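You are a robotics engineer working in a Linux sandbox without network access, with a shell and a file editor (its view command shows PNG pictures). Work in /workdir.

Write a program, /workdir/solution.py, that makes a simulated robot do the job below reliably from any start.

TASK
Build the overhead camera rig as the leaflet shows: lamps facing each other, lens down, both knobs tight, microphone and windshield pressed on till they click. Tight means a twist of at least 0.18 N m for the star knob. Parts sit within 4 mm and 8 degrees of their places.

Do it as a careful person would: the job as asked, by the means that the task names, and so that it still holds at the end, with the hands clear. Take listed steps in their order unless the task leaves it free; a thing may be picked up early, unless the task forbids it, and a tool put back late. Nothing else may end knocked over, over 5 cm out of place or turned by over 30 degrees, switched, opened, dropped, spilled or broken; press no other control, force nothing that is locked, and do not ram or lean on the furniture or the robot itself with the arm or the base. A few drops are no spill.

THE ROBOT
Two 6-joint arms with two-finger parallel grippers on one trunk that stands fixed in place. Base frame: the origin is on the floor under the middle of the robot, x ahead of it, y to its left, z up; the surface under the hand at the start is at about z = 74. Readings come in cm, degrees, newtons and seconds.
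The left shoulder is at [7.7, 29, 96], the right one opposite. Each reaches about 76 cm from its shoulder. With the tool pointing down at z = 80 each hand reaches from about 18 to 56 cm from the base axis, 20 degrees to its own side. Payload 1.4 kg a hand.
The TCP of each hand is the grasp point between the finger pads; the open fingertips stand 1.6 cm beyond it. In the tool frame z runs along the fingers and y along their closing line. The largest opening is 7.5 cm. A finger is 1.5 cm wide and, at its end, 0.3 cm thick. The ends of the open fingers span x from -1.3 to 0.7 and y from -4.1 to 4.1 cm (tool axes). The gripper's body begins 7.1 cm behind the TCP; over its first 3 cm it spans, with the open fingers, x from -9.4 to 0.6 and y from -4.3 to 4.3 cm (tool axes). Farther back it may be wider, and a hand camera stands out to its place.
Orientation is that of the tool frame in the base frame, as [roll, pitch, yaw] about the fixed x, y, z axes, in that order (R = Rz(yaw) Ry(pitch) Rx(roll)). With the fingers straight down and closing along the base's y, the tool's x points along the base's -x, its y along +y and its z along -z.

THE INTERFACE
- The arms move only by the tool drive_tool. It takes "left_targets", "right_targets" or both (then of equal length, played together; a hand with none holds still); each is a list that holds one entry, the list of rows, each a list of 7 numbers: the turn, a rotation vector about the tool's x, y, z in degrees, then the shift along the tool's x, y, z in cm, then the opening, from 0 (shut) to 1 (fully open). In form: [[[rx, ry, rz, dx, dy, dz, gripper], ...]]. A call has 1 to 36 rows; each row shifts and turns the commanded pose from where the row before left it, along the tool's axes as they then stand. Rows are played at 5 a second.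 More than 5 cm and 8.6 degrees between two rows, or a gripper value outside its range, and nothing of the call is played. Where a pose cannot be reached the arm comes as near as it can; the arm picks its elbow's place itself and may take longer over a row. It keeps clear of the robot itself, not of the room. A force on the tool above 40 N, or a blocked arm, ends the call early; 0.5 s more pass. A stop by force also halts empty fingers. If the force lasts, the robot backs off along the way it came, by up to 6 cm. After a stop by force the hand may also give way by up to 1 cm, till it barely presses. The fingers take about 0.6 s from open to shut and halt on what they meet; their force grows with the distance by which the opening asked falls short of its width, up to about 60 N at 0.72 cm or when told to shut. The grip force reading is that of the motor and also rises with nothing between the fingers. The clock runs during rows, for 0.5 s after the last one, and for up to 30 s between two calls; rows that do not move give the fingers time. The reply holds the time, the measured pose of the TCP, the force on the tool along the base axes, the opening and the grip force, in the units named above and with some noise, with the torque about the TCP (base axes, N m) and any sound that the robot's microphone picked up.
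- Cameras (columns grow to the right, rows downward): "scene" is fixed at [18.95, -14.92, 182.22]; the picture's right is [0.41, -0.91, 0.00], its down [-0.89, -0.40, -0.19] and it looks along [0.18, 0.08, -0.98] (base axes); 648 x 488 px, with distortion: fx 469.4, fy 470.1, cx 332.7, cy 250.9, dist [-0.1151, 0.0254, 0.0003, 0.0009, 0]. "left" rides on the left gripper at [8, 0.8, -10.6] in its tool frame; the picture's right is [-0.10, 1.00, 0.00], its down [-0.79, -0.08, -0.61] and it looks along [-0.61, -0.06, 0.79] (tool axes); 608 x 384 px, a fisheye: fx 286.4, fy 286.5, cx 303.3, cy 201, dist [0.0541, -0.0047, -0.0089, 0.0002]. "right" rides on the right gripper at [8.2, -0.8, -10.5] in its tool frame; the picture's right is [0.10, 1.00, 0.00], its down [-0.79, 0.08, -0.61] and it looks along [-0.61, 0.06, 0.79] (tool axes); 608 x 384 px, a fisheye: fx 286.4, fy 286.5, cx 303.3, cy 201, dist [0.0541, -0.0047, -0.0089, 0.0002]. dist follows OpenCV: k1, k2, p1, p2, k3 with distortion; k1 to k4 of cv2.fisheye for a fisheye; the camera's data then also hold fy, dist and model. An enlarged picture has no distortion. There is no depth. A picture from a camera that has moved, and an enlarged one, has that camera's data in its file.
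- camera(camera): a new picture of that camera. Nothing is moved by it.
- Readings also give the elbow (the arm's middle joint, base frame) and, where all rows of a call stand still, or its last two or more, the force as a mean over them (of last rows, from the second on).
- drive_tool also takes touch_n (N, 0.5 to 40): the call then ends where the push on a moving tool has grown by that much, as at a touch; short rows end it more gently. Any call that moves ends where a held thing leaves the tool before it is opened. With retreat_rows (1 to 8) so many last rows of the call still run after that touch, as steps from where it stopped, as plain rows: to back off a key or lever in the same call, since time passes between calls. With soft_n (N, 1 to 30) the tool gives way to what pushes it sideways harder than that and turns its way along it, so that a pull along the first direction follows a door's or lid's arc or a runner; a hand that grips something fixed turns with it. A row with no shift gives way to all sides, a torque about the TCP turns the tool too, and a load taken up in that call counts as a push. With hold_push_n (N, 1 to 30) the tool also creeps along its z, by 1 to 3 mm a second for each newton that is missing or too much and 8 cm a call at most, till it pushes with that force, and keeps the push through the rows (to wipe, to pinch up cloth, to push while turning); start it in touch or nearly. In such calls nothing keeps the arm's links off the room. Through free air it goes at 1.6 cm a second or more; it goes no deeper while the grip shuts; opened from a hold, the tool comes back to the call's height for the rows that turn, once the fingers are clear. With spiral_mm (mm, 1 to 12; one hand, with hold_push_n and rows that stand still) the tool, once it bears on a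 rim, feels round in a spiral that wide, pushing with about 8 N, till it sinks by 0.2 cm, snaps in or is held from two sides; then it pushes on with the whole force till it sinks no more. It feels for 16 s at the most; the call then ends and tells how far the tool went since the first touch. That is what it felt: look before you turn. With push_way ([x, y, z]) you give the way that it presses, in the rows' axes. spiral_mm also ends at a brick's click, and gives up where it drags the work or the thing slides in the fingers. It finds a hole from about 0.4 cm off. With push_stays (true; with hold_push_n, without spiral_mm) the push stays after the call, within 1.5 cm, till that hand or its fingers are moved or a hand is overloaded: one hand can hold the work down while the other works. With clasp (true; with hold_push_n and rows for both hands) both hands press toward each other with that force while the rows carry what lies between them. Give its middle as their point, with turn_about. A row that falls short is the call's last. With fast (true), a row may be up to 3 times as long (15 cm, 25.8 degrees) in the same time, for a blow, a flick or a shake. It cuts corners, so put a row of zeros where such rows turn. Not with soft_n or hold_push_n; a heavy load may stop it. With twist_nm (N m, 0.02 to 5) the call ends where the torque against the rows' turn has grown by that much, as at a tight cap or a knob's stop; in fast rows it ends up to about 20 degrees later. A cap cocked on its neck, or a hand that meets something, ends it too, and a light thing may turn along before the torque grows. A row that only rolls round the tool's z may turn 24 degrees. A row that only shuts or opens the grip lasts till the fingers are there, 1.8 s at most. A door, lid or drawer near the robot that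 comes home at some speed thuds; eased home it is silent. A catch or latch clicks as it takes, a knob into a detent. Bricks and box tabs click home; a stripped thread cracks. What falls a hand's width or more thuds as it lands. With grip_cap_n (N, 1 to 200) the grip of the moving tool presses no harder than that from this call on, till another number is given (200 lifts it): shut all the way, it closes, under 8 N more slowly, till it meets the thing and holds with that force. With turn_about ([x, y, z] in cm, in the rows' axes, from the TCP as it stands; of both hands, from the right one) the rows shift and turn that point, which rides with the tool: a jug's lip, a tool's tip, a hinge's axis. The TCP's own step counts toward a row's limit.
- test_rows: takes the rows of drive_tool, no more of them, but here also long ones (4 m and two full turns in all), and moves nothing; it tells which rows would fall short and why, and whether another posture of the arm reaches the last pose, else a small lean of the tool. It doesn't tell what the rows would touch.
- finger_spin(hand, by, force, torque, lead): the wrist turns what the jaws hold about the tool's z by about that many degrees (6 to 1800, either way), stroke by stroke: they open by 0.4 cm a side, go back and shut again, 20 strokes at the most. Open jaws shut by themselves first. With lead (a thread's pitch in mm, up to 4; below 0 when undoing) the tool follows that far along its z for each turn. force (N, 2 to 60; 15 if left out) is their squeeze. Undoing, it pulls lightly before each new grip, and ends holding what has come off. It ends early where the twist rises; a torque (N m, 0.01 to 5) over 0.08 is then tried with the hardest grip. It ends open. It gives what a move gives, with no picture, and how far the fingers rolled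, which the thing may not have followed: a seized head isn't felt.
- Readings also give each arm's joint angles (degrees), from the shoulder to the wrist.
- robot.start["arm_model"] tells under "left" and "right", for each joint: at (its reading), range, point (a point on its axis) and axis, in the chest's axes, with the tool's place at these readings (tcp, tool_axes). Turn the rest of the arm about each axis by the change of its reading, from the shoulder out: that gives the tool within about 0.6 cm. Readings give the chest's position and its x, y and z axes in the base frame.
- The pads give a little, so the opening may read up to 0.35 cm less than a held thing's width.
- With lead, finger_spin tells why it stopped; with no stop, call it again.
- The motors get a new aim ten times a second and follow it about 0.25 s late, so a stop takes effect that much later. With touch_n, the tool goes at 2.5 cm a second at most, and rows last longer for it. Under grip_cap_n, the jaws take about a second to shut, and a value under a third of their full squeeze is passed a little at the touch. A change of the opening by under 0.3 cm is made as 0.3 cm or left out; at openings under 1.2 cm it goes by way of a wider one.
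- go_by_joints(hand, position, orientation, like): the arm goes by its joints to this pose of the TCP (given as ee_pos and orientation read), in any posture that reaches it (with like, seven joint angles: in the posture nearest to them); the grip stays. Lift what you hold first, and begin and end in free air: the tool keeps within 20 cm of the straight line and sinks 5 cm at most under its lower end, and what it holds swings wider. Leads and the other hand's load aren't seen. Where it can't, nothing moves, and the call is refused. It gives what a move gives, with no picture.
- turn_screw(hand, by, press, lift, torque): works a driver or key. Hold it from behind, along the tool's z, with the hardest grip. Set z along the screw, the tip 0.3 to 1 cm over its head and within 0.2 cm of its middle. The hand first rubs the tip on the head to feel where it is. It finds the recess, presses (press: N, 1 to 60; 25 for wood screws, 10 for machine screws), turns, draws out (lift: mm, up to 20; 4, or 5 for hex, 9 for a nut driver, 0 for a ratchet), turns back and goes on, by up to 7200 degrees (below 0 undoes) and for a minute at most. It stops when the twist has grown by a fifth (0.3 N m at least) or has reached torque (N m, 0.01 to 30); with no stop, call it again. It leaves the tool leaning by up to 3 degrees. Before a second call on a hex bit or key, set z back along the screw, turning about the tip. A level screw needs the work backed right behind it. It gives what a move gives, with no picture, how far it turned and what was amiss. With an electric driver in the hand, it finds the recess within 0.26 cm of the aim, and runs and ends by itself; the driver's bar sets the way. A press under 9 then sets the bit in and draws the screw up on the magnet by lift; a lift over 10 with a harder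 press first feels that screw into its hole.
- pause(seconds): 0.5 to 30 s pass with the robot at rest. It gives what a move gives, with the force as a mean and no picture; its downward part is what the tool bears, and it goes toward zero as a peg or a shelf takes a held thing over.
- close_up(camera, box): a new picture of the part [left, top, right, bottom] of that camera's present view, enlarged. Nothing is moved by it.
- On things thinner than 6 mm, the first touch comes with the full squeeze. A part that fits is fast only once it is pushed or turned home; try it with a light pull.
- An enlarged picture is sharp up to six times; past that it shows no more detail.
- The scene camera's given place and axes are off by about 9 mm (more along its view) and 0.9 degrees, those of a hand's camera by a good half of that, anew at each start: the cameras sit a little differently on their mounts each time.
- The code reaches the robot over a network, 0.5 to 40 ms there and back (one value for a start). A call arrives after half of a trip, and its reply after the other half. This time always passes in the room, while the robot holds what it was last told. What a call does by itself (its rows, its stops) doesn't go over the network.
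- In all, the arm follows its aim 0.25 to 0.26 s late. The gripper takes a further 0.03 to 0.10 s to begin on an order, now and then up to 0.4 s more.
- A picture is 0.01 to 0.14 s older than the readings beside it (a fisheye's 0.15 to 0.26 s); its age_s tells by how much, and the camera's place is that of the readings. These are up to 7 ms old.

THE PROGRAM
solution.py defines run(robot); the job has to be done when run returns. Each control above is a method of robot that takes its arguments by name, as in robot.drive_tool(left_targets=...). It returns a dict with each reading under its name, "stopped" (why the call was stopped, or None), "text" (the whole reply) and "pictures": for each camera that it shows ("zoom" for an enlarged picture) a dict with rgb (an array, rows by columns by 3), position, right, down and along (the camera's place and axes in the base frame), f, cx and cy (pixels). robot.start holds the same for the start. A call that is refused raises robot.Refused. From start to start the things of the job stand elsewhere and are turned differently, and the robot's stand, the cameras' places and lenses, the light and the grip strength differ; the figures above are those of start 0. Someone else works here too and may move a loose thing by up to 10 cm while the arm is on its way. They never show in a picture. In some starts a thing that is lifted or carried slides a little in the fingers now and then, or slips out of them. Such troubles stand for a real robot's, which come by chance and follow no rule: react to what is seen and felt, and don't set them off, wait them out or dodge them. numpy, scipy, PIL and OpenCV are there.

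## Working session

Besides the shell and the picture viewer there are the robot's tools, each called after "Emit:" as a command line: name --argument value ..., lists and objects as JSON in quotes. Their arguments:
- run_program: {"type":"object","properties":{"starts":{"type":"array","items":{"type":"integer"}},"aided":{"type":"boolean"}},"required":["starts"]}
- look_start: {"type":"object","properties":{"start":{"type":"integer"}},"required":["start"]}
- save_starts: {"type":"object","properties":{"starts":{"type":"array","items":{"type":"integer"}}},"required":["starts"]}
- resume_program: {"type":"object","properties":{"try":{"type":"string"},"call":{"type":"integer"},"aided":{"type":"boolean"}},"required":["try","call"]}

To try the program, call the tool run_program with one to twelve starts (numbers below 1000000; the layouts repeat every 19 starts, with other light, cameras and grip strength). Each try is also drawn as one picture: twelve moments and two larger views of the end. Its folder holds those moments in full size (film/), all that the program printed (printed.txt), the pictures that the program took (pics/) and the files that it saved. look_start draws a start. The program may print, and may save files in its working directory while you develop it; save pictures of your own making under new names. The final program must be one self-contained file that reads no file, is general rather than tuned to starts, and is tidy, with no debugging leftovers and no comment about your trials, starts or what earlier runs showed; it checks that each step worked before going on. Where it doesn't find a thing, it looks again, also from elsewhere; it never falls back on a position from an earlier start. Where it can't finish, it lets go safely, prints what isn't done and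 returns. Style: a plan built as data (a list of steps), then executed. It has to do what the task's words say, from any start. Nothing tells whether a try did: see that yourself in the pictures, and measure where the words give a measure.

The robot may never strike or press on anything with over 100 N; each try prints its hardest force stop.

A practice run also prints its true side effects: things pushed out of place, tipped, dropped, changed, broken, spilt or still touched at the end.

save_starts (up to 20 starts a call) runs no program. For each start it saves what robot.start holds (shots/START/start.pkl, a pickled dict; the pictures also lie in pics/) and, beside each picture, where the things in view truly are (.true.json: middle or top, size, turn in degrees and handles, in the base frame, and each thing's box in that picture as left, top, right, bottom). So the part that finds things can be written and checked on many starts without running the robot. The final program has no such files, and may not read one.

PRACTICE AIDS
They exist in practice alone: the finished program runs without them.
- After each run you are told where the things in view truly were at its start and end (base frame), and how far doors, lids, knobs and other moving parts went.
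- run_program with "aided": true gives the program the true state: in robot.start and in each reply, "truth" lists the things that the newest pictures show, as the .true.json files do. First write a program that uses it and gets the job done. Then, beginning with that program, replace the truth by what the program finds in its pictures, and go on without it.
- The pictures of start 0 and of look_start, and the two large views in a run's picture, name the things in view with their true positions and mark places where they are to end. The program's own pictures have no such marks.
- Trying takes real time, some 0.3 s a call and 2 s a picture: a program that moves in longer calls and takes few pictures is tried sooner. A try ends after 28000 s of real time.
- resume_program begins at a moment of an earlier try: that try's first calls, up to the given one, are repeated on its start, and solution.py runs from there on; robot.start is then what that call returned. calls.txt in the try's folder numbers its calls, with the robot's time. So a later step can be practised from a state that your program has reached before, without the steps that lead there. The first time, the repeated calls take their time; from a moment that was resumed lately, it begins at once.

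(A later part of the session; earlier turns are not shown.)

```bash
cd /workdir && cp -r dev/src tmp/src_036 && wc -l dev/src/* && cat dev/src/i_hands.py
```

```text
   252 dev/src/a_geom.py
   188 dev/src/b_parts.py
   242 dev/src/c_arm.py
   252 dev/src/d_lens.py
   169 dev/src/e_find.py
   345 dev/src/f_plan.py
   149 dev/src/g_robot.py
   246 dev/src/h_eyes.py
   366 dev/src/i_hands.py
   230 dev/src/j_plan.py
    10 dev/src/y_exp.py
   102 dev/src/z_debug.py
  2551 total


THREAD, FULL_TURN = .6, 2160    # how far a knob goes down its stud, and how far it turns on the way
FIRST_TURN = 45                 # by which its thread is made to catch
LOBE, NUDGE = 60, 9             # the angle between its lobes, and the steps by which it is tightened
TIGHT = .32                     # N m as read: the twist that is asked for, and a margin for the wrist's friction
KNOB_GAP = 4.3


def sunk(thing, seat):
    """How far a part is in its seat's mouth, or in the least entered of its mouths."""
    return thing.kind.depth - apply(inv(seat.world) @ thing.world, [(x, 0, 0) for x in thing.kind.mouths])[:, 2].max()


def has_entered(thing, seat):
    T = inv(seat.world) @ thing.world
    return sunk(thing, seat) > thing.kind.lead and length(T[:2, 3]) < .35 and angle_between(T[:3, 2], UP) < 3


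def mouth_regions(thing, seat):
    """What has to be seen to line a part up with its seat."""
    top = delta(seat.world, thing.world)[2] + min(thing.shape.high[2], 9)
    return [apply(seat.world @ at(x), box(6, 6, (thing.kind.depth - 2, top))) for x in thing.kind.mouths]


def centred(hold):
    """A like hold of a knob, with its axis through the middle of the pads and the fingertips well above its foot."""
    hold = pose(-apply(hold, [-.2, 0, .85])) @ hold
    return raised(.6 - apply(hold, FINGERTIP)[:, 2].min())(hold)


class Fitter(Surveyor):
    """Takes parts, sets them down and puts them in their seats."""

    def grasp(self, thing, leg):
        arm, grasp = leg.arm, inv(thing.world) @ leg.pick
        self.open_to(arm, leg.gap)
        self.reach(arm, backed(standoff(thing.shape, leg.hold, leg.gap))(leg.pick))
        self.confirm(thing)
        pick = nearest_pose(thing.world @ thing.kind.symmetries @ grasp, leg.pick)
        if length(delta(leg.pick, pick)[:3]) > 1.2 or length(delta(leg.pick, pick)[3:]) > 12:
            raise Mishap(f'the {thing.kind.name} has shifted')
        if leg.width > FULL_GAP - .6:
            self.straddle(arm, thing, pick)
        else:
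            self.settle(arm, pick, .13, 1.5)
        if thing.flat:
            self.press(arm, raised(-.2)(pick), thing.middle, 1.5)
        self.shut(arm, thing.kind.squeeze)
        note('   shut', arm.gap, 'for', leg.width)  #dbg
        if abs(arm.gap - leg.width + .15) > min(.55, .6 * leg.width):
            self.withdraw(arm, thing, leg.gap)
            raise Mishap(f'the fingers missed the {thing.kind.name}')
        if thing.stance is on_table:
            thing.origins = [thing.T]
        arm.held, thing.hold = thing, leg.hold
        thing.parent, thing.T, thing.stance = arm.tool, inv(leg.hold), in_hand

    def straddle(self, arm, thing, pick):
        """Gets the fingers round a part that barely fits between them: one goes down first and shoves it along a little."""
        options = []
        for side in 1, -1:
            out, tip = side * pick[:3, 1], pose(apply(pick, [0, side * FULL_GAP / 2, 1.6]))
            poses = np.array([tip @ motion([*shift * out, *tilt * np.cross(UP, out)]) @ inv(tip) @ pick
                              for shift, tilt in ((.5, 10), (-.35, 10), (-.7, 0))])
            q = arm.solve(poses)
            options.append((min(arm.slack(q).min(), 4 * self.scene.clearance(arm, q, FULL_GAP, [thing]).min()), poses))
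        beside, *onward = max(options, key=lambda option: option[0])[1]
        self.settle(arm, beside, .13, 1.5)
        for T in onward:
            self.slide(arm, T, .5)
            note('      straddle', delta(T, arm.tool.T), [o[0] for o in options])  #dbg

    def lift(self, arm, height=LIFT):
        self.relax(arm)
        arm.held.entered = False
        self.slide(arm, raised(height)(arm.tool.T))

    def check_hold(self, arm, guides=(), regions=None, anew=True):
        """Measures how the part sits in the hand, and tells how well the things are seen that it is lined up with.

        When it is measured anew, it may have slid or swivelled a long way."""
        thing, sight, down = arm.held, unit(arm.camera.T[:3, 3]), -arm.tool.T[2, :3]
        things, regions = [thing, *guides], regions or [thing.region]
        starts = [pose(depth * sight) @ thing.T for depth in (0, .5, -.5, 1, -1)]
        starts += [pose(drop * down) @ ry(angle) @ thing.T for drop in (0, 1.2, 2.4, -1.2) for angle in (0, 15, -15, 30, -30)]
        result = None if anew else self.measure(things, regions, (.4, .15, .06, .04), starts[:5], enough=.4)
        if not result or result.poorest[thing] < .25:
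            result = self.measure(things, regions, (1.2, .7, .4, .2, .1, .05), starts, enough=.62)
        if not result or arm.gap < .1:
            raise Mishap(f'the {thing.kind.name} is not seen in the hand')
        return min((result.clearest[guide] for guide in guides), default=1)

    def best_pose(self, arm, poses, ways, short=0):
        """Of like poses for the held part, the one that suits the arm best. If need be, it may stay `short` of it."""
        thing, gap = arm.held, arm.gap + RELEASE
        ways = ways + ways_out(thing.shape, inv(thing.T), gap, len(poses))
        for height in 0, short:
            cost = self.scene.rate(arm, raised(height)(poses) @ inv(thing.T), gap, ways, [thing])
            note('   best pose', cost.min(initial=np.inf))  #dbg
            if np.isfinite(cost).any():
                return poses[cost.argmin()]
        raise Mishap(f'the {thing.kind.name} cannot be put there as it is held')

    def withdraw(self, arm, thing, gap):
        """Opens the fingers to a gap, or wider where there is room, and backs away from a thing."""
        way, gaps = self.line(arm, backed(APPROACH)(arm.tool.T)), np.minimum(gap + np.array([1.4, .7, 0]), FULL_GAP)
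        room = np.array([self.scene.clearance(arm, way, each, [thing], other_arm=False).min() for each in gaps])
        gap = gaps[np.argmax(room > min(.3, room[-1] - .1))]
        self.open_to(arm, gap)
        self.slide(arm, backed(standoff(thing.shape, inv(thing.world) @ arm.tool.T, gap))(arm.tool.T), 1.5)

    def let_go(self, arm, parent, stance):
        self.relax(arm)
        thing, arm.held = arm.held, None
        thing.attach(parent)
        thing.stance = stance
        self.withdraw(arm, thing, arm.gap + RELEASE + .15)

    def set_down(self, arm, places):
        """Puts the held part down in the best of some poses."""
        thing = arm.held
        place = self.best_pose(arm, combine(places, thing.kind.symmetries[::3 if thing.kind.round else 1]), [raised(LIFT)])
        self.reach(arm, raised(LIFT)(place) @ inv(thing.T))
        with suppress(Mishap):
            self.check_hold(arm)
        self.settle(arm, raised(.5)(place) @ inv(thing.T), .2)
        self.press(arm, raised(-.15)(place) @ inv(thing.T), thing.middle, .5)
        self.let_go(arm, None, on_table)
        thing.T = place

    def put_aside(self, arm, anyhow):
        """Sets the held part down in a way that it can lie. Failing that, it may be set down anyhow."""
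        thing = arm.held
        with suppress(Mishap):
            return self.set_down(arm, stopovers(self.scene, thing) + thing.origins)
        if arm.held and anyhow:
            self.set_down(arm, combine(at(z=[0, .7, 1.4]), stopovers(self.scene, thing, ry([180, 150, 210]) @ thing.T)))

    def watch_seat(self, arm, seat, elsewhere=False):
        """Has the other arm's camera watch the seat of the held part."""
        kind = arm.held.kind
        mouths = [apply(seat.world @ at(x), box(2.5, 2.5, (kind.depth, kind.depth + 2.5))) for x in kind.mouths]
        self.watch(self.scene.other(arm), np.vstack(mouths), elsewhere)

    def sight_seat(self, arm, seat, guides, anew=False):
        """Measures the held part against its seat, and gives the shift and the turn by which it is off."""
        for needed in (.5, .4, .35):
            if self.check_hold(arm, guides, mouth_regions(arm.held, seat), anew or needed < .5) > needed:
                return delta(seat.world, arm.held.world)
            self.watch_seat(arm, seat, elsewhere=True)
        self.stale = True
        raise Mishap(f'the seat of the {arm.held.kind.name} is not where it was')

    def hover(self, arm, seat, height, tolerance):
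        """Holds the part at a height over its seat's mouth. `seat` is a frame on the thing that takes the part."""
        self.settle(arm, raised(arm.held.kind.depth + height)(seat.world) @ inv(arm.held.T), tolerance)

    def line_up(self, arm, seat, guides):
        """Brings the held part just over its seat, till sight and the motors' readings agree on where it is."""
        for height in (.9, .6, .6):
            self.hover(arm, seat, height, .2)
            expected = delta(seat.world, arm.held.world)
            surprise = self.sight_seat(arm, seat, guides) - expected
            note('   line up', height, expected, surprise)  #dbg
            if length(surprise[:3]) < .12 and length(surprise[3:]) < 1:
                break

    def sink(self, arm, seat, limit):
        """Lowers the held part along its seat's axis, pressing as hard as needed up to a limit."""
        thing, force, clicks = arm.held, 1.0, self.clicks
        height = delta(seat.world, thing.world)[2]
        for _ in range(30):
            goal = max(height - (.2 if force > 1 else .8), -.1)
            stopped = self.press(arm, raised(goal)(seat.world) @ inv(thing.T), seat.world[:3, 3], force)
            was, (x, y, height) = height, delta(seat.world, thing.world)[:3]
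            note('     sink', force, delta(seat.world, thing.world), arm.force, level=2)  #dbg
            if stopped or self.clicks > clicks or np.hypot(x, y) > .4 + .03 * force:
                break
            if was - height < .2 or height < .1:
                if force >= limit or (force > 1 and height < .1 and not thing.kind.clicks):
                    break
                force = min(1.4 * force + 2, limit)
        self.relax(arm)
        if delta(seat.world, thing.world)[2] > height + .25:
            self.press(arm, raised(height)(seat.world) @ inv(thing.T), seat.world[:3, 3], 1)

    def land(self, arm, spot):
        """Sets the held part lightly on a spot of its seat's mouth, and follows it up if it begins to sink."""
        thing, kind = arm.held, arm.held.kind
        self.hover(arm, spot, .35, .1)
        self.press(arm, raised(kind.depth - kind.lead)(spot.world) @ inv(thing.T), spot.world[:3, 3], 1.7)
        for force in 3, 6:
            if .7 < sunk(thing, spot) / kind.lead < 1.4 and force < kind.push:
                self.press(arm, raised(kind.depth - 1.6 * kind.lead)(spot.world) @ inv(thing.T), spot.world[:3, 3], force)

    def tip_in(self, arm, seat, attempt):
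        """Dips a corner of the held part into its seat, pushes it into the seat's corner and rights the part there."""
        thing, kind, options = arm.held, arm.held.kind, []
        # Per stage: tilt, distance from the walls, height over the rim, push toward each wall and push down.
        stages = [(6, .3, .35, 0, 0), (6, .3, -.45, 0, 1.2), (6, 0, -.45, 2.2, 1.2), (3, 0, -.45, 2.2, 1.7),
                  (0, 0, -.45, 2, 2), (0, 0, -.6, 0, 2)]
        tilt, back, height, side, down = np.vstack([np.linspace(a, b, 5) for a, b in zip(stages, stages[1:])]).T
        for x, y in (1, 1), (-1, -1), (1, -1), (-1, 1):
            corner = pose(np.multiply(kind.corner, [x, y, 1]))
            poses = at(-x * back, -y * back, kind.depth + height) @ corner @ rx(-y * tilt) @ ry(x * tilt) @ inv(corner)
            poses, forces = seat.world @ poses @ inv(thing.T), np.c_[x * side, y * side, -down] @ seat.world[:3, :3].T
            q = arm.solve(poses[[0, 9]])
            room = min(arm.slack(q).min(), 4 * self.scene.clearance(arm, q[0], arm.gap, other_arm=False))
            options.append((room, poses, forces))
        options.sort(key=lambda option: -option[0])
        _, poses, forces = options[attempt % max(1, sum(option[0] > 2 for option in options))]
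        self.settle(arm, poses[0], .15)
        self.rub(arm, poses, seat.world[:3, 3], forces)

    def catch(self, arm, spot, bar):
        """Gives the held knob a first turn on its stud, and tells by a light pull whether the thread has caught.

        If it has, the knob either stays down or takes this end of the bar along."""
        knob, rest = arm.held, bar.T
        poses = spot.world @ at(z=THREAD) @ rz(np.linspace(0, -FIRST_TURN, 7)) @ inv(knob.T)
        self.rub(arm, poses, spot.world[:3, 3], -3 * UP)
        self.lift(arm, 1.2)
        end = delta(bar.world, spot.world)[0]
        tilted = rest @ at(-end) @ ry(-np.degrees([0, .4, .8, 1.2]) / (2 * end)) @ at(end)
        self.measure([bar, knob], mouth_regions(knob, spot), (.4, .15, .06, .04), tilted)
        gap, bar.T = delta(bar.world, knob.world)[2] - bar.shape.high[2], rest
        note('   pull', gap, delta(spot.world, knob.world), arm.force)  #dbg
        if gap < THREAD + .55:
            self.press(arm, poses[-1], spot.world[:3, 3], 3)
        return gap < THREAD + .55

    def enter(self, arm, seat, guides):
        """Gets the held part into its seat's mouth, by sight and then by feel."""
        thing, drift = arm.held, np.zeros(2)
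        for attempt in range(12 if thing.kind.corner else 40):
            if attempt % 12 == 8:
                self.watch_seat(arm, seat, elsewhere=True)
            if attempt % 4 == 0:
                self.line_up(arm, seat, guides)
            offset = apply(rz(137.5 * attempt), [.025 * attempt ** .5, 0, 0])[:2]
            spot = Frame(at(*offset - drift), seat)
            if thing.kind.corner:
                self.tip_in(arm, seat, attempt)
            else:
                self.land(arm, spot)
            drift += .3 * (delta(seat.world, thing.world)[:2] - offset).clip(-.3, .3)
            note('     at', delta(seat.world, thing.world), arm.force, level=2)  #dbg
            if thing.kind is KNOB:
                thing.entered = self.catch(arm, spot, guides[-1])
            elif sunk(thing, seat) > .75 * thing.kind.lead:
                self.sight_seat(arm, seat, guides)
                thing.entered = has_entered(thing, seat)
            if thing.entered:
                thing.turned = FIRST_TURN
                return
            if sunk(thing, seat) > -.4:
                self.lift(arm, sunk(thing, seat) + .7)
        raise Mishap(f'the {thing.kind.name} does not go into its seat')

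    def swing_range(self, arm, knob, seat):
        """The angles about the seat's axis at which the hand's strokes begin and end."""
        angles = np.arange(-180, 181, 5)
        q = arm.solve(swung(seat.world, angles)(arm.tool.T))
        room = self.scene.clearance(arm, q, KNOB_GAP, [knob])
        blocked = (arm.slack(q) < 1) | (room < min(room[angles == 0] - .25, .1))
        low = angles[blocked & (angles < 0)].max(initial=-185) + 5
        high = angles[blocked & (angles > 0)].min(initial=185) - 5
        stroke = min(high - low if high - low < LOBE else (high - low) // LOBE * LOBE, 3 * LOBE)
        note('   swing', low, high, stroke)  #dbg
        if stroke < 40:
            raise Mishap('there is no room to turn the knob')
        end = np.clip(-stroke, (low + high - stroke) / 2 - 10, (low + high - stroke) / 2 + 10).clip(low, high - stroke)
        return end + stroke, end

    def screw(self, arm, seat, post):
        """Turns the held knob down its stud, stroke by stroke, till it bears a twist of TIGHT, and lets it go.

        A twist that comes sooner than the thread's end counts only if it comes again after fresh grips."""
        self.travel(self.scene.other(arm), PARK)
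        knob, arm.held = arm.held, None
        yaw = delta(seat.world, knob.world)[5]
        hold, yaw = rz(yaw) @ inv(knob.T), yaw + knob.turned
        knob.attach(post)
        knob.stance, (begin, end) = in_seat, self.swing_range(arm, knob, seat)
        angle, resists, stops = 0, False, []

        def on_stud(angles):
            return seat.world @ at(z=THREAD * max(1 - knob.turned / FULL_TURN, 0)) @ rz(angles)

        def swing(to, force, **options):
            """Gives the angle that the hand has got to."""
            poses = on_stud(np.linspace(angle, to, int(abs(to - angle) / 7) + 2)[1:]) @ hold
            self.rub(arm, poses, seat.world[:3, 3], -force * UP, **options)
            return to + delta(seat.world @ rz(to), arm.tool.T @ inv(hold))[5]

        for _ in range(120):
            if angle < end + NUDGE or knob.turned in stops:
                self.relax(arm)
                self.open_to(arm, KNOB_GAP)
                hold = centred(hold)
                angle, resists = swing(begin - 15 * (len(stops) % 3), 0), False
                self.settle(arm, on_stud(angle) @ hold, .2)
                self.shut(arm, 20)
            if resists:
                self.shut(arm, 60)
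            if arm.gap < 2.3:
                raise Mishap('the fingers have slipped off the knob')
            was, angle = angle, swing(angle - NUDGE, 1) if resists else swing(end, 3, twist_nm=.3)
            knob.turned += was - angle
            knob.T = inv(post.world) @ on_stud(yaw - knob.turned)
            note('     nudge' if resists else '     stroke', knob.turned, delta(seat.world, arm.tool.T @ inv(hold)), arm.torque, arm.gap, level=2)  #dbg
            if resists and arm.torque[2] > TIGHT and arm.gap > 2.3:
                stops.append(knob.turned)
                if knob.turned > .95 * FULL_TURN or sum(knob.turned - stop < LOBE for stop in stops) > 2:
                    self.relax(arm)
                    return self.withdraw(arm, knob, KNOB_GAP)
            resists = not resists or arm.torque[2] > TIGHT / 2
            if knob.turned > 1.7 * FULL_TURN:
                knob.entered = False
                break
        raise Mishap('the knob does not get tight')

    def shift_grip(self, arm, height):
        """Takes a part that stands in its seat higher up."""
        thing, T = arm.held, arm.held.world
        self.open_to(arm, arm.gap + RELEASE)
        self.settle(arm, raised(height)(arm.tool.T))
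        self.shut(arm, thing.kind.squeeze)
        thing.T = inv(arm.tool.T) @ T

    def push_home(self, arm, seat, guides):
        """Pushes the held part down its seat, and tells whether it clicked."""
        thing, kind, clicks = arm.held, arm.held.kind, self.clicks
        for extra in (1, 1.2, 1.3):
            self.sink(arm, seat, kind.push * extra)
            if kind.clicks and self.clicks > clicks:
                thing.T = inv(arm.tool.T) @ seat.world @ rz(delta(seat.world, thing.world)[5])
                return True
            miss = self.sight_seat(arm, seat, guides)
            note('   sunk', miss, self.clicks - clicks)  #dbg
            if sunk(thing, seat) < kind.depth / 2 and not has_entered(thing, seat):
                self.lift(arm, sunk(thing, seat) + 1)
                raise Mishap(f'the {kind.name} does not go home')
            too_deep = apply(thing.hold, FINGERTIP)[:, 2].min() - apply(inv(thing.T), FINGERTIP)[:, 2].min()
            if .15 < miss[2] < too_deep and extra < 1.3:
                self.shift_grip(arm, too_deep)
            elif miss[2] < .25 and not kind.clicks:
                break
        return False

    def inspect(self, thing, seat, guides):
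        """Whether a part that has been let go sits in its seat. In doubt, it is looked at again from elsewhere."""
        home, seen = inv(thing.parent.world) @ seat.world, False
        for arm in None, *self.arms:
            if arm:
                self.watch(arm, thing.region, elsewhere=True)
            if self.measure([thing, *guides], [thing.region], (.5, .25, .12, .06), [home, home @ at(z=.5), thing.T]):
                miss, seen = delta(seat.world, thing.world), True
                note('   seated', miss)  #dbg
                thing.entered = has_entered(thing, seat)
                if length(miss[:3] * [1, 1, .75]) < .27 and length(miss[3:5 if thing.kind.round else 6]) < 4:
                    return True
        if not seen:
            self.lose(thing)
        return False
```

```bash
cd /workdir && cat dev/src/j_plan.py dev/src/y_exp.py
```

```text
# ---------------------------------------------------------------------------------- the plan

@dataclass(eq=False)
class Step:
    name: str
    kind: Kind
    on: tuple           # the part that takes it, or the two that it spans
    place: np.ndarray   # its pose there
    guides: tuple = ()  # further parts that it is lined up with


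PLAN = [
    Step('microphone', MICROPHONE, ('base',), at(6.75, -7, 1.65)),
    Step('windshield', WINDSHIELD, ('microphone',), at(z=3.8)),
    Step('right lamp', LAMP, ('base',), at(-5.5, -12, 1.65)),
    Step('left lamp', LAMP, ('base',), at(-5.5, 12, 1.65) @ rz(180)),
    Step('blue filter', BLUE_FILTER, ('right lamp',), at(0, .82, 4.1)),
    Step('orange filter', ORANGE_FILTER, ('left lamp',), at(0, .82, 4.1)),
    Step('right post', POST, ('base',), at(1.94, -13, 1.65)),
    Step('left post', POST, ('base',), at(1.94, 13, 1.65)),
    Step('cross bar', BAR, ('right post', 'left post'), at(z=15)),
    Step('right knob', KNOB, ('right post',), at(z=16), ('cross bar',)),
    Step('left knob', KNOB, ('left post',), at(z=16), ('cross bar',)),
    Step('cradle', CRADLE, ('cross bar',), at()),
    Step('camera', CAMERA, ('cradle',), at(z=.4)),
]


ATTEMPTS = 8


class Builder(Fitter):
    """Carries out the plan."""

    def __init__(self, robot):
        super().__init__(robot)
        self.begun, self.built = {}, {}

    def undone(self, steps):
        return [step for step in steps if step.name not in self.built]

    def part_for(self, step):
        """The loose part that the step has begun on, else the rightmost of its kind, as the plan takes that side first."""
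        loose = [thing for thing in self.all_of(step.kind) if thing not in self.built.values()]
        if self.begun.get(step) in loose:
            return self.begun[step]
        return min(loose, key=lambda thing: (thing in self.begun.values(), thing.world[1, 3]), default=None)

    def seat_for(self, step):
        places = [Frame(step.place, self.built.get(name, self.rig)) for name in step.on]
        return Span(*places) if len(places) == 2 else places[0]

    def nearest_seat(self, step, T):
        """The step's seat, turned whichever way suits a part at the pose T."""
        place = self.seat_for(step)
        return Frame(inv(place.world) @ nearest_pose(seat_poses(step.kind, place.world), T), place)

    def carrier_for(self, step):
        return self.built.get(step.on[0], self.rig) if len(step.on) == 1 else self.rig

    def guides_for(self, step):
        return [self.built.get(name, self.rig) for name in step.on + step.guides]

    @contextmanager
    def foresee(self, step):
        """Makes the scene, for a while, what it will be when a step is due."""
        things, built = self.scene.things, self.built
        self.built = dict(built)
        for earlier in self.undone(PLAN[:PLAN.index(step)]):
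            part = self.part_for(earlier)
            self.built[earlier.name] = Thing(earlier.kind, self.seat_for(earlier).world)
            self.scene.things = [thing for thing in self.scene.things if thing is not part] + [self.built[earlier.name]]
        try:
            yield
        finally:
            self.scene.things, self.built = things, built

    def shut_in(self, step):
        """The later steps, each with its part, whose parts would be hard to get at once this step is done."""
        def pick_cost(thing, when):
            with self.foresee(when):
                costs = (min(rate_picks(self.scene, arm, thing, askew).cost.min() for arm in self.arms) for askew in range(3))
                return next(filter(np.isfinite, costs), np.inf)

        following = self.undone(PLAN[PLAN.index(step) + 1:])
        for later in following:
            with self.foresee(later):
                thing = self.part_for(later)
            if thing and pick_cost(thing, later) > (now := pick_cost(thing, step) + 4) < pick_cost(thing, following[0]):
                yield later, thing

    def take(self, thing, step, direct=True):
        """Picks up a step's part. Gives the arm if it can seat the part; else the part is set down in a better place."""
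        near = self.arms[int(thing.middle[1] < 0)]
        self.travel(self.scene.other(near), PARK)
        self.watch(near, thing.region)
        self.confirm(thing)
        with self.foresee(step):
            seat = self.seat_for(step).world
        leg = plan_carry(self.scene, thing, seat, lambda: self.foresee(step), direct)
        if leg.arm is None:
            if direct:
                self.doubt(thing)
            raise Mishap(f'the {step.name} is out of reach')
        note('   leg', leg.arm.name, leg.cost, 'width', leg.width, 'lean', angle_between(leg.pick[:3, 2], -UP), angle_between(leg.hold[:3, 2], -UP), 'hold', leg.hold[:3, 3], 'via', None if leg.stopover is None else leg.stopover[:3, 3])  #dbg
        height = LIFT + {in_seat: thing.kind.depth, in_slot: 1}.get(thing.stance, 0)
        self.grasp(thing, leg)
        self.begun[step] = thing
        if thing.entered:
            return leg.arm
        self.lift(leg.arm, height)
        if leg.stopover is None:
            return leg.arm
        self.set_down(leg.arm, leg.stopover)
        return None

    def look_in_seat(self, step, thing):
        """Looks whether a part that was lost over its seat has fallen in."""
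        seat = self.nearest_seat(step, thing.world)
        if length((thing.world - seat.world)[:2, 3]) < 3:
            thing.T, thing.stance = seat.world, in_seat
            thing.attach(self.carrier_for(step))
            self.scene.things.append(thing)
            self.inspect(thing, seat, self.guides_for(step))

    def review(self, step):
        """Whether the part of a finished step is still in its seat. If it isn't, the step is to be done again."""
        thing = self.built.pop(step.name)
        thing.stance = in_seat
        if step.kind.clicks or self.inspect(thing, self.nearest_seat(step, thing.world), self.guides_for(step)):
            thing.stance, self.built[step.name] = in_place, thing
        return step.name in self.built

    def fetch(self, step):
        """Gets the step's part into a hand that can seat it."""
        if step in self.begun and self.begun[step] not in self.scene.things:
            self.look_in_seat(step, self.begun[step])
        for _ in range(4):
            if self.stale or self.part_for(step) is None:
                self.survey()
            thing = self.part_for(step)
            if thing is None:
                raise Mishap(f'the {step.name} is not found')
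            if arm := next((arm for arm in self.arms if arm.held is thing), None) or self.take(thing, step):
                return arm
        raise Mishap(f'no hold is found for the {step.name}')

    def install(self, step):
        """Puts a step's part in its seat. After a fresh start, it first makes sure of the parts that are to take it."""
        if self.stale and not any(arm.held for arm in self.arms):
            if not all(self.review(earlier) for earlier in PLAN if earlier.name in step.on):
                return
        arm, kind = self.fetch(step), step.kind
        thing, place, guides = arm.held, self.seat_for(step).world, self.guides_for(step)
        if not thing.entered:
            chosen = self.best_pose(arm, seat_poses(kind, place), seat_ways(kind, place), short=kind.depth / 2)
            self.reach(arm, raised(kind.depth + 2.5)(chosen) @ inv(thing.T))
        seat = self.nearest_seat(step, thing.world)
        self.watch_seat(arm, seat)
        self.sight_seat(arm, seat, guides, anew=True)
        checkpoint(self, arm, seat, guides)  #dbg
        if not thing.entered:
            self.enter(arm, seat, guides)
        if kind is KNOB:
            self.screw(arm, seat, self.carrier_for(step))
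        else:
            clicked = self.push_home(arm, seat, guides)
            self.let_go(arm, self.carrier_for(step), in_seat)
            if not (clicked or self.inspect(thing, seat, guides)):
                raise Mishap(f'the {step.name} does not sit right')
        thing.stance, self.built[step.name] = in_place, thing

    def recover(self, afresh):
        """Gets the hands into free air after a mishap. To begin afresh, it also empties them and has all looked over."""
        self.stale |= afresh
        for arm in self.arms:
            self.relax(arm)
            if arm.held and arm.gap < .1:
                self.lose(arm.held)
            if arm.held and (arm.held.entered or arm.opening > 0):
                self.let_go(arm, self.rig, in_seat)
            if not arm.held and arm.opening == 0:
                self.open_to(arm, arm.gap + 2)
            if self.scene.clearance(arm, arm.q, arm.gap, load=arm.held) < .5:
                self.slide(arm, raised(2)(arm.tool.T) if arm.held else backed(2.5)(arm.tool.T))
            self.make_room(arm)
            if arm.held and afresh:
                self.put_aside(arm, anyhow=arm.held.kind not in BLOCK_OF)

    def persist(self, name, action, *arguments, attempts=ATTEMPTS):
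        """Tries an action till it works, and tells whether it did."""
        self.scene.shunned = []
        for attempt in range(attempts):
            try:
                action(*arguments)
                return True
            except (Mishap, self.robot.Refused) as mishap:
                print(f'{name}: {mishap}')
                note('MISHAP', mishap); checkpoint(self)  #dbg
            self.scene.shunned += [self.last_goal] * (attempt > 0)
            with suppress(Mishap, self.robot.Refused):
                self.recover(afresh=attempt % 2 == 1 or attempt == attempts - 1)
        return False

    def build(self):
        if not self.rig and not self.persist('survey', self.survey):
            return
        for _ in range(len(PLAN) + 4):
            step = next(iter(self.undone(PLAN)), None)
            if step is None:
                return
            note('==', step.name); checkpoint(self)  #dbg
            for later, thing in self.shut_in(step):
                note('   shut in', later.name)  #dbg
                self.persist(later.name, self.take, thing, later, False, attempts=1)
            if not self.persist(step.name, self.install, step):
                return

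    def finish(self):
        """Leaves the hands empty and clear of everything."""
        for arm in self.arms:
            with suppress(Mishap, self.robot.Refused):
                if arm.held:
                    self.put_aside(arm, anyhow=True)
            with suppress(Mishap, self.robot.Refused):
                if arm.held:
                    self.let_go(arm, None, on_table)
                self.travel(arm, PARK)


def run(robot):
    robot = Counter(robot)  #dbg
    builder = Builder(robot)
    builder = resumed(robot) or builder  #dbg
    builder.build()
    builder.finish()
    undone = [step.name for step in builder.undone(PLAN)]
    print('Not done: ' + ', '.join(undone) if undone else 'The rig is built.')
```

```bash
cd /workdir && cat dev/src/c_arm.py dev/src/g_robot.py
```

```text
# -------------------------------------------------------------------------------------- arms

JOINT_LOW = np.array([-148, -88, 22, -88, 15, -118])
JOINT_HIGH = np.array([173, 118, 145, 88, 165, 118])
STIFFNESS = np.radians([80, 80, 80, 10, 10, 10])        # N m per degree by which a joint is held off its aim
FRICTION = np.array([.15, .25, .3, .3, .35, .3])        # how far each joint trails its aim in free air
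FULL_GAP = 7.5


def links(side, q):
    """The frames of the six links and of the tool, for one set of joint angles or for many."""
    q = np.moveaxis(q, -1, 0)
    frames = [at(6, 30 * side, 96) @ rz(-side * q[0])]
    for joint in (at(2) @ ry(q[1]), at(z=26.4) @ ry(q[2] - 90), at(24.5, 0, 6) @ ry(q[3]),
                  at(7.4) @ rz(side * (q[4] - 90)), rx(-side * q[5]), at(16.63, 0, -4.4) @ ry(90)):
        frames.append(frames[-1] @ joint)
    return frames


def joints_for(side, T):
    """Inverse kinematics. A pose out of reach gives a straight elbow, which lies outside the limits."""
    wrist = apply(T, [-4.4, 0, -16.63]) - [6, 30 * side, 96]
    bearing = np.degrees(np.arctan2(wrist[..., 1], wrist[..., 0]))
    R = rz(-bearing) @ T @ ry(-90)
    pitch = (np.arctan2(-R[..., 2, 0], R[..., 0, 0]) + np.pi / 2) % (2 * np.pi) - np.pi / 2
    yaw, roll = np.arcsin(np.clip(R[..., 1, 0], -1, 1)), np.arctan2(-R[..., 1, 2], R[..., 1, 1])
    out = length(wrist[..., :2]) - 2 - 7.4 * np.cos(pitch)
    up = wrist[..., 2] + 7.4 * np.sin(pitch)
    upper, fore = 26.4, np.hypot(24.5, 6)
    bend = np.arccos(np.clip((out ** 2 + up ** 2 - upper ** 2 - fore ** 2) / (2 * upper * fore), -1, 1))
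    shoulder = np.arctan2(out, up) - np.arctan2(fore * np.sin(bend), upper + fore * np.cos(bend))
    elbow = bend + np.arctan2(6, 24.5)
    return np.degrees(np.stack([-side * np.radians(bearing), shoulder, elbow, pitch - shoulder - elbow + np.pi / 2,
                                np.pi / 2 + side * yaw, -side * roll], -1))


def slack(q):
    """The distance to the nearest joint limit."""
    return np.minimum(q - JOINT_LOW, JOINT_HIGH - q).min(-1)


def joint_axes(side):
    """For each link: about which of its axes it turns, and which way."""
    return [(2, -side), (1, 1), (1, 1), (1, 1), (2, side), (0, -side)]


def joint_torques(side, q, point, force):
    """The torques that exert a force at a point."""
    return np.array([sign * np.cross(point - T[:3, 3], force) @ T[:3, axis] / 100
                     for T, (axis, sign) in zip(links(side, q), joint_axes(side))])


def gravity_torques(side, q):
    frames = links(side, q)
    masses = [(1.47, (0, 0, 13)), (.98, (12, 0, 5.4)), (.47, (5, 0, 5)), (.4, (2, 0, 0)), (.75, (8.5, 0, -.3))]
    total, moment, weight = np.zeros(np.shape(q)), 0, 0
    for j in range(5, 0, -1):
        mass, centre = masses[j - 1]
        moment, weight = moment + mass * apply(frames[j], centre), weight + mass
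        axis, sign = joint_axes(side)[j]
        lever = moment - weight * frames[j][..., :3, 3]
        total[..., j] = sign * (np.cross(lever, -.0981 * UP) * frames[j][..., :3, axis]).sum(-1)
    return total


def finger_shape(gap):
    sections = [box((-.57, .64), (0, .29), (1.58, 1.58)), box((-2.96, .85), (.01, .63), (-1.36, -1.36)),
                box((-7.3, .95), (.24, 2.52), (-6.2, -6.2))]
    return Shape(black=twice([np.vstack(sections[:2]), np.vstack(sections[1:])], y=max(gap, .02) / 2))


def palm_shape(gap):
    """The rest of the hand, roughly: it only serves to tell what is hidden."""
    return Shape(black=twice([box((-9.4, 1.1), (.05, 2.7), (-7, -4.6))], y=max(gap, .02) / 2)
                 + [box((-9.4, 1.1), 9, (-8.6, -6.2)), lathe((3, -19), (3, -8), sides=8) - [4.4, 0, 0]])


def finger_balls(gap):
    """Balls (x, y, z, radius) that fill the fingers. For many gaps, a set of balls for each."""
    rows = [(1.45, .15, -.6, 3), (.7, .2, -1.2, 3), (0, .25, -1.7, 4), (-.8, .3, -2.3, 4), (-1.7, .35, -3, 4),
            (-2.8, .6, -3.9, 4), (-4.2, .9, -5.3, 4), (-5.8, 1.55, -8.4, 5)]
    balls = np.array([(x, side * (r - .03 * min(z, 0)), z, r) for z, r, heel, count in rows
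                      for x in np.linspace(heel, min(.45, .95 - r), count) for side in (1, -1)])
    return balls + np.multiply.outer(gap, np.sign(balls) * [0, .5, 0, 0])


PALM_BALLS = [(x, y, -8.2, 1.9) for x in (-8.2, -5.7, -3.1, -.6) for y in (-3.1, 0, 3.1)] + [
    (-4.4, 0, z, 4) for z in (-11, -14, -17)] + [(x, 0, -12.2, 1.3) for x in (.5, 3, 5.5)]
LINK_BALLS = {2: [(x, 0, 6, 4.8) for x in (6, 12, 18, 24.5)], 3: [(7.4, 0, 6.5, 5), (3.5, 0, 3, 4.5)]}


class Arm:
    """One arm: where its tool truly is for given motor readings, learnt from what its camera sees."""

    # Uncertainty of the arm's footing (6), joint zeros (6), sag per N m (6) and camera mount (6).
    PRIOR = np.array([1.5, 1.5, 1.5, 1.5, 1.5, 1.5] + [2.5] * 6 + [.01, .1, .1, .25, .6, .3] + [.6] * 3 + [1] * 3)
    USUAL = np.array([0] * 12 + [0, .07, .07, .2, .5, 0] + [0] * 6, float)
    # How far a single pose strays from the learnt model.
    STRAY = np.array([.08] * 3 + [.15] * 3)

    def __init__(self, name, start):
        self.name, self.side = name, 1 if name == 'left' else -1
        self.lens = Lens(start['pictures'][name])
        self.errors, self.doubt = self.USUAL.copy(), np.diag(self.PRIOR ** 2)
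        self.sightings, self.mount_sighting = [], None
        self.correction = np.eye(4)
        self.tool = Frame(np.eye(4))
        self.fingers, self.palm = Frame(np.eye(4), self.tool), Frame(np.eye(4), self.tool)
        self.held, self.opening, self.gap = None, 1.0, None
        self.aim, self.lead = None, np.zeros(6)     # the motors' aim as a pose, and how far friction keeps it ahead
        self.located = False                        # whether the hand's pose has been seen since it last travelled
        self.read(start)
        self.given_mount = inv(self.reading) @ self.lens.given_pose
        self.camera = Frame(self.given_mount, self.tool)

    def read(self, reply):
        R = Rotation.from_euler('xyz', reply[self.name + '_orientation'], degrees=True).as_matrix()
        self.reading = pose(reply[self.name + '_ee_pos'], R)
        self.q = joints_for(self.side, self.reading)
        self.force = np.array(reply[self.name + '_force'])  #dbg
        self.torque = np.array(reply[self.name + '_torque'])
        if self.aim is None or reply.get('stopped'):
            self.aim = self.reading
        ahead = joints_for(self.side, self.aim) - self.q
        self.lead = np.clip(ahead, -FRICTION, FRICTION)
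        self.strain = STIFFNESS * (ahead - self.lead)
        self.tool.T = self.correction @ self.bent_pose()
        gap = reply[self.name + '_finger_gap']
        if self.gap is None or abs(gap - self.gap) > .02:
            self.gap, self.fingers.shape, self.palm.shape = gap, finger_shape(gap), palm_shape(gap)

    def footing(self, errors):
        foot = at(6, 30 * self.side, 96)
        return foot @ motion(errors[:6]) @ inv(foot)

    def true_links(self, q, errors=None):
        errors = self.errors if errors is None else errors
        bent = q + errors[6:12] + errors[12:18] * gravity_torques(self.side, q)
        return [self.footing(errors) @ frame for frame in links(self.side, bent)]

    def true_pose(self, q, errors=None):
        return self.true_links(q, errors)[-1]

    def bent_pose(self):
        """The tool's present pose by the model, with the arm bent by what it presses on."""
        return self.true_pose(self.q - self.errors[12:18] * self.strain)

    def feel_free(self):
        """Takes it that the hand touches nothing, so that only friction keeps the joints from their aim."""
        self.aim, self.strain = links(self.side, self.q + self.lead)[-1], np.zeros(6)
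        self.tool.T = self.correction @ self.bent_pose()

    def solve(self, T):
        """The motor angles that bring the tool to the true pose T."""
        bent = joints_for(self.side, inv(self.correction @ self.footing(self.errors)) @ T)
        q = bent - self.errors[6:12]
        for _ in range(2):
            q = bent - self.errors[6:12] - self.errors[12:18] * gravity_torques(self.side, q)
        return q

    def slack(self, q):
        return np.minimum(slack(q), slack(q + self.errors[6:12]))

    def balls(self, q, gap, load=None):
        """Balls that fill the hand, its load and the forearm, for each set of joint angles."""
        frames = self.true_links(q)
        lens = apply(self.given_mount, [0, 0, -1.5])
        groups = [(frames[6], finger_balls(gap)), (frames[6], np.array(PALM_BALLS + [(*lens, 2.7)]))]
        groups += [(frames[j], np.array(balls)) for j, balls in LINK_BALLS.items()]
        if load is not None:
            balls = load.shape.outline()
            groups.append((frames[6] @ load.T, balls))
        placed = []
        for frame, balls in groups:
            centres = apply(self.correction @ frame, balls[..., :3])
            placed.append(np.concatenate([centres, np.broadcast_to(balls[..., 3:], centres.shape[:-1] + (1,))], -1))
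        return np.concatenate(placed, -2)

    def room_for(self, load, q):
        """The least distance between the load and the arm's own upper arm, for each set of joint angles."""
        frames = self.true_links(q)
        points = apply(inv(frames[1]) @ frames[6] @ load.T, load.shape.outline()[:, :3])
        return length(points - points.clip(0, [0, 0, 26.4])).min(-1) - 6

    def bulk(self):
        """A few large balls that enclose the arm as it stands."""
        frames = self.true_links(self.q)
        parts = {1: [(0, 0, z, 6) for z in (9, 18, 26.4)], **LINK_BALLS,
                 6: [(-1, 0, -1, 5.2), (-4.4, 0, -7, 8), (-4.4, 0, -15, 5), (7, 0, -11.5, 4.5)]}
        return np.array([(*apply(frames[j], ball[:3]), ball[3]) for j, balls in parts.items() for ball in balls])

    def screen(self):
        """Balls that fill what of the arm may hide things from the other arm's camera, but for the fingers."""
        fingers = len(finger_balls(self.gap))
        return np.vstack([self.balls(self.q, self.gap)[fingers:], self.bulk()[:3]])

    def camera_pose(self, q, errors):
        return self.true_pose(q, errors) @ self.given_mount @ motion(errors[18:])

    def camera_jacobian(self, q, onward=np.eye(4)):
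        """How a frame that rides on the camera moves with each of the errors."""
        here = self.camera_pose(q, self.errors) @ onward
        moved = [self.camera_pose(q, self.errors + 1e-3 * step) @ onward for step in np.eye(24)]
        return np.stack([delta(here, there) for there in moved], -1) * 1e3

    def uncertainty(self, onward):
        """The covariance of the present pose of a frame that rides on the camera."""
        J = self.camera_jacobian(self.q, onward)
        return 2 * (J @ self.doubt @ J.T + np.diag(self.STRAY ** 2))

    def pixels(self, points):
        return self.lens.project(apply(inv(self.camera.world), points))

    def learn(self):
        """Fits the arm's errors to all sightings: motor angles, the camera's pose there, and its covariance."""
        for _ in range(3):
            H = np.diag(self.PRIOR ** -2.0)
            b = H @ (self.USUAL - self.errors)
            if self.mount_sighting:
                seen, covariance = self.mount_sighting
                weight = np.linalg.inv(covariance)
                H[18:, 18:] += weight
                b[18:] += weight @ (delta(self.given_mount, seen) - self.errors[18:])
            if self.sightings:
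                q, seen, covariance = map(np.array, zip(*self.sightings))
                misses, J = delta(self.camera_pose(q, self.errors), seen), self.camera_jacobian(q)
                weights = np.linalg.inv(covariance + np.diag(self.STRAY ** 2))
                surprise = np.einsum('ni,nij,nj->n', misses, weights, misses)
                weights /= (1 + surprise / max(20, 3 * np.median(surprise)))[:, None, None]
                H += np.einsum('nia,nij,njb->ab', J, weights, J, optimize=True)
                b += np.einsum('nia,nij,nj->a', J, weights, misses, optimize=True)
            self.doubt = np.linalg.inv(H)
            self.errors = self.errors + self.doubt @ b
        self.camera.T = self.given_mount @ motion(self.errors[18:])
        self.correct(self.bent_pose())

    def correct(self, T):
        """Takes T as the tool's present pose, and nearby poses as off by the same amount."""
        self.correction = T @ inv(self.bent_pose())
        self.tool.T = T


# ------------------------------------------------------------------------------------- robot

class Driver:
    """Moves the arms and takes pictures."""

    def __init__(self, robot):
        self.robot = robot
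        self.arms = [Arm(name, robot.start) for name in ('left', 'right')]
        self.scene = Scene(self.arms)
        self.clicks = 0

    def play(self, arm, aims, **options):
        """Gives the motors one aim after another, in rows. Tells why they were stopped, if they were."""
        rows, reached = [], [arm.aim]
        for aim in aims:
            step = delta(reached[-1], aim)
            for remaining in range(int(max(length(step[:3]) / 4.8, length(step[3:]) / 8.4)) + 1, 0, -1):
                step = delta(reached[-1], aim) / remaining
                shift, turning = step[:3].round(2), step[3:].round(1)
                reached.append(reached[-1] @ motion([*shift, *turning]))
                rows.append(np.r_[turning, shift, arm.opening].tolist())
        for some in np.array_split(np.arange(len(rows)), (len(rows) + 35) // 36):
            reply = self.robot.drive_tool(**{arm.name + '_targets': [[rows[i] for i in some]]}, **options)
            arm.aim = reached[some[-1] + 1]
            self.clicks += reply['text'].count('snap')
            for each in self.arms:
                each.read(reply)
            if reply['stopped']:
                return reply['stopped']
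        return None

    def follow(self, arm, angles, pace, **options):
        """Leads the motors' aim through a close series of joint angles, at most `pace` cm a row, and rests there."""
        angles = np.vstack([joints_for(arm.side, arm.aim), angles])
        poses = links(arm.side, angles)[-1]
        steps = delta(poses[:-1], poses[1:])
        rows = np.r_[0, np.cumsum(np.maximum(length(steps[:, :3]) / pace, length(steps[:, 3:]) / min(8, 3 * pace)))]
        stops = np.r_[np.linspace(0, rows[-1], int(rows[-1]) + 2)[1:], rows[-1], rows[-1]]
        angles = np.stack([np.interp(stops, rows, joint) for joint in angles.T], -1)
        return self.play(arm, links(arm.side, angles)[-1], **options)

    def glide(self, arm, angles, pace):
        """Moves through free air, with each joint's aim as far ahead as its friction needs."""
        arm.feel_free()
        last = angles[-1] - angles[-20]
        if stopped := self.follow(arm, angles + np.where(np.abs(last) > FRICTION / 8, FRICTION * np.sign(last), arm.lead), pace):
            raise Mishap('the arm was stopped: ' + stopped)

    def travel(self, arm, goal):
        """Brings the arm to the joint angles `goal` by a free way."""
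        for tolerance in (1, 1.5, 2, 3):
            miss = delta(arm.true_pose(goal), arm.true_pose(arm.q))
            if length(miss[:3]) < tolerance and length(miss[3:]) < 2.5 * tolerance:
                return
            arm.correct(arm.bent_pose())
            arm.located = False
            path, margin = plan_path(self.scene, arm, goal)
            if margin < MARGIN: note('   narrow path', len(path), margin)  #dbg
            self.glide(arm, np.vstack([np.linspace(a, b, 60) for a, b in zip(path, path[1:])]), 1.6 * margin)
            arm.feel_free()
        raise Mishap('the arm does not get there')

    def make_room(self, arm):
        """Moves the arm a little away from the other one, if they are close."""
        q = arm.q + np.vstack([np.zeros(6), np.random.default_rng(0).normal(size=(400, 6))]) * 2 / SWEEP
        room = [self.scene.clearance(arm, each, arm.gap, load=arm.held, other_arm=False) for each in (q, (q + arm.q) / 2)]
        distance = apart(arm.balls(q, arm.gap, arm.held), self.scene.other(arm).bulk())
        gain = (distance - distance[0]) * (np.min(room, 0) > MARGIN) * (arm.slack(q) > 3)
        if distance[0] < 7 and gain.max() > 1:
            self.glide(arm, np.linspace(arm.q, q[gain.argmax()], 20), 2.5)

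    def line(self, arm, T):
        """Joint angles along the straight line from the tool to the true pose T."""
        return arm.solve(arm.tool.T @ motion(np.linspace(0, 1, 20)[:, None] * delta(arm.tool.T, T)))

    def slide(self, arm, T, pace=1.0):
        arm.feel_free()
        self.glide(arm, self.line(arm, T), pace)

    def settle(self, arm, T, tolerance=.1, pace=1.0):
        """Slides to T, and makes up for what the soft joints leave over. On something just short of T, it comes to rest."""
        overrun = 0
        for _ in range(4):
            start = arm.tool.T[:3, 3]
            self.slide(arm, T, pace)
            arm.feel_free()
            miss = T[:3, 3] - arm.tool.T[:3, 3]
            overrun += miss
            note('      settle', miss * 10, length(delta(T, arm.tool.T)[3:]), arm.force, level=3)  #dbg
            if length(miss * [1, 1, .5]) < tolerance and length(delta(T, arm.tool.T)[3:]) < 10 * tolerance:
                return
            if length(miss) > np.clip(3 * length(arm.tool.T[:3, 3] - start), .4, 1.7):
                self.slide(arm, pose(-overrun) @ arm.tool.T)
                arm.feel_free()
                note('      blocked', (T[:3, 3] - arm.tool.T[:3, 3]) * 10, arm.force)  #dbg
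                break
        if length(miss) > .85:
            self.scene.shunned.append(T)
            raise Mishap('the hand has met something')

    def bear(self, arm, T, point, force):
        """The motors' aim with which the tool, held at the true pose T, exerts a force at a point."""
        q = arm.solve(T)
        return q + joint_torques(arm.side, q, point, force) * (1 / STIFFNESS + arm.errors[12:18])

    def press(self, arm, T, point, force):
        """Presses straight down. Aiming the tool lower instead would make the soft wrist shove sideways."""
        way = arm.solve(raised(-1)(T)) - arm.solve(T)
        aim = self.bear(arm, T, point, -force * UP) + np.where(np.abs(way) > .15, FRICTION * np.sign(way), arm.lead)
        return self.follow(arm, np.linspace(joints_for(arm.side, arm.aim), aim, 20), 1.2)

    def rub(self, arm, poses, point, forces, **options):
        """Takes the tool through a series of poses, one a row, while it exerts a force or a series of them."""
        way = np.diff(arm.solve(poses), axis=0, prepend=[arm.q])
        aims = [self.bear(arm, T, point, force) for T, force in zip(poses, np.broadcast_to(forces, (len(poses), 3)))]
        aims = links(arm.side, aims + FRICTION * np.clip(way / .05, -1, 1))[-1]
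        return self.play(arm, [*aims, aims[-1], aims[-1]], **options)

    def relax(self, arm):
        """Takes the strain off the arm where it stands. If the arm just goes along, it had none."""
        for _ in range(2):
            ahead = arm.strain / STIFFNESS
            if np.abs(ahead).max() > .5:
                q, T, s = arm.q, arm.tool.T, arm.strain / STIFFNESS + arm.lead  #dbg
                self.follow(arm, np.linspace(joints_for(arm.side, arm.aim), arm.solve(arm.tool.T), 20), 2.5)
                note('      relax', q, s, arm.q - q, arm.strain / STIFFNESS + arm.lead, arm.tool.T[:3, 3] - T[:3, 3], level=3)  #dbg
                if arm.strain / STIFFNESS @ ahead > .7 * ahead @ ahead:
                    arm.feel_free()

    def open_to(self, arm, gap):
        arm.opening = min(gap / FULL_GAP, 1.0)
        self.play(arm, [arm.aim])

    def shut(self, arm, force):
        arm.opening = 0.0
        self.play(arm, [arm.aim] * 3, grip_cap_n=force)

    def look(self, arm, points=None):
        """A view from the arm's camera; a close one if there are points to be shown."""
        screen = self.scene.other(arm).screen()
        if points is None:
            return View(self.robot.camera(camera=arm.name)['pictures'][arm.name], arm, screen)
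        pixels = arm.pixels(points)
        middle, half = (pixels.min(0) + pixels.max(0)) / 2, np.clip(np.ptp(pixels, axis=0).max() / 2, 45, 185)
        middle = np.clip(middle, half, arm.lens.size - half)
        region = np.r_[middle - half, middle + half].astype(int).tolist()
        return View(self.robot.close_up(camera=arm.name, box=region)['pictures']['zoom'], arm, screen)
```

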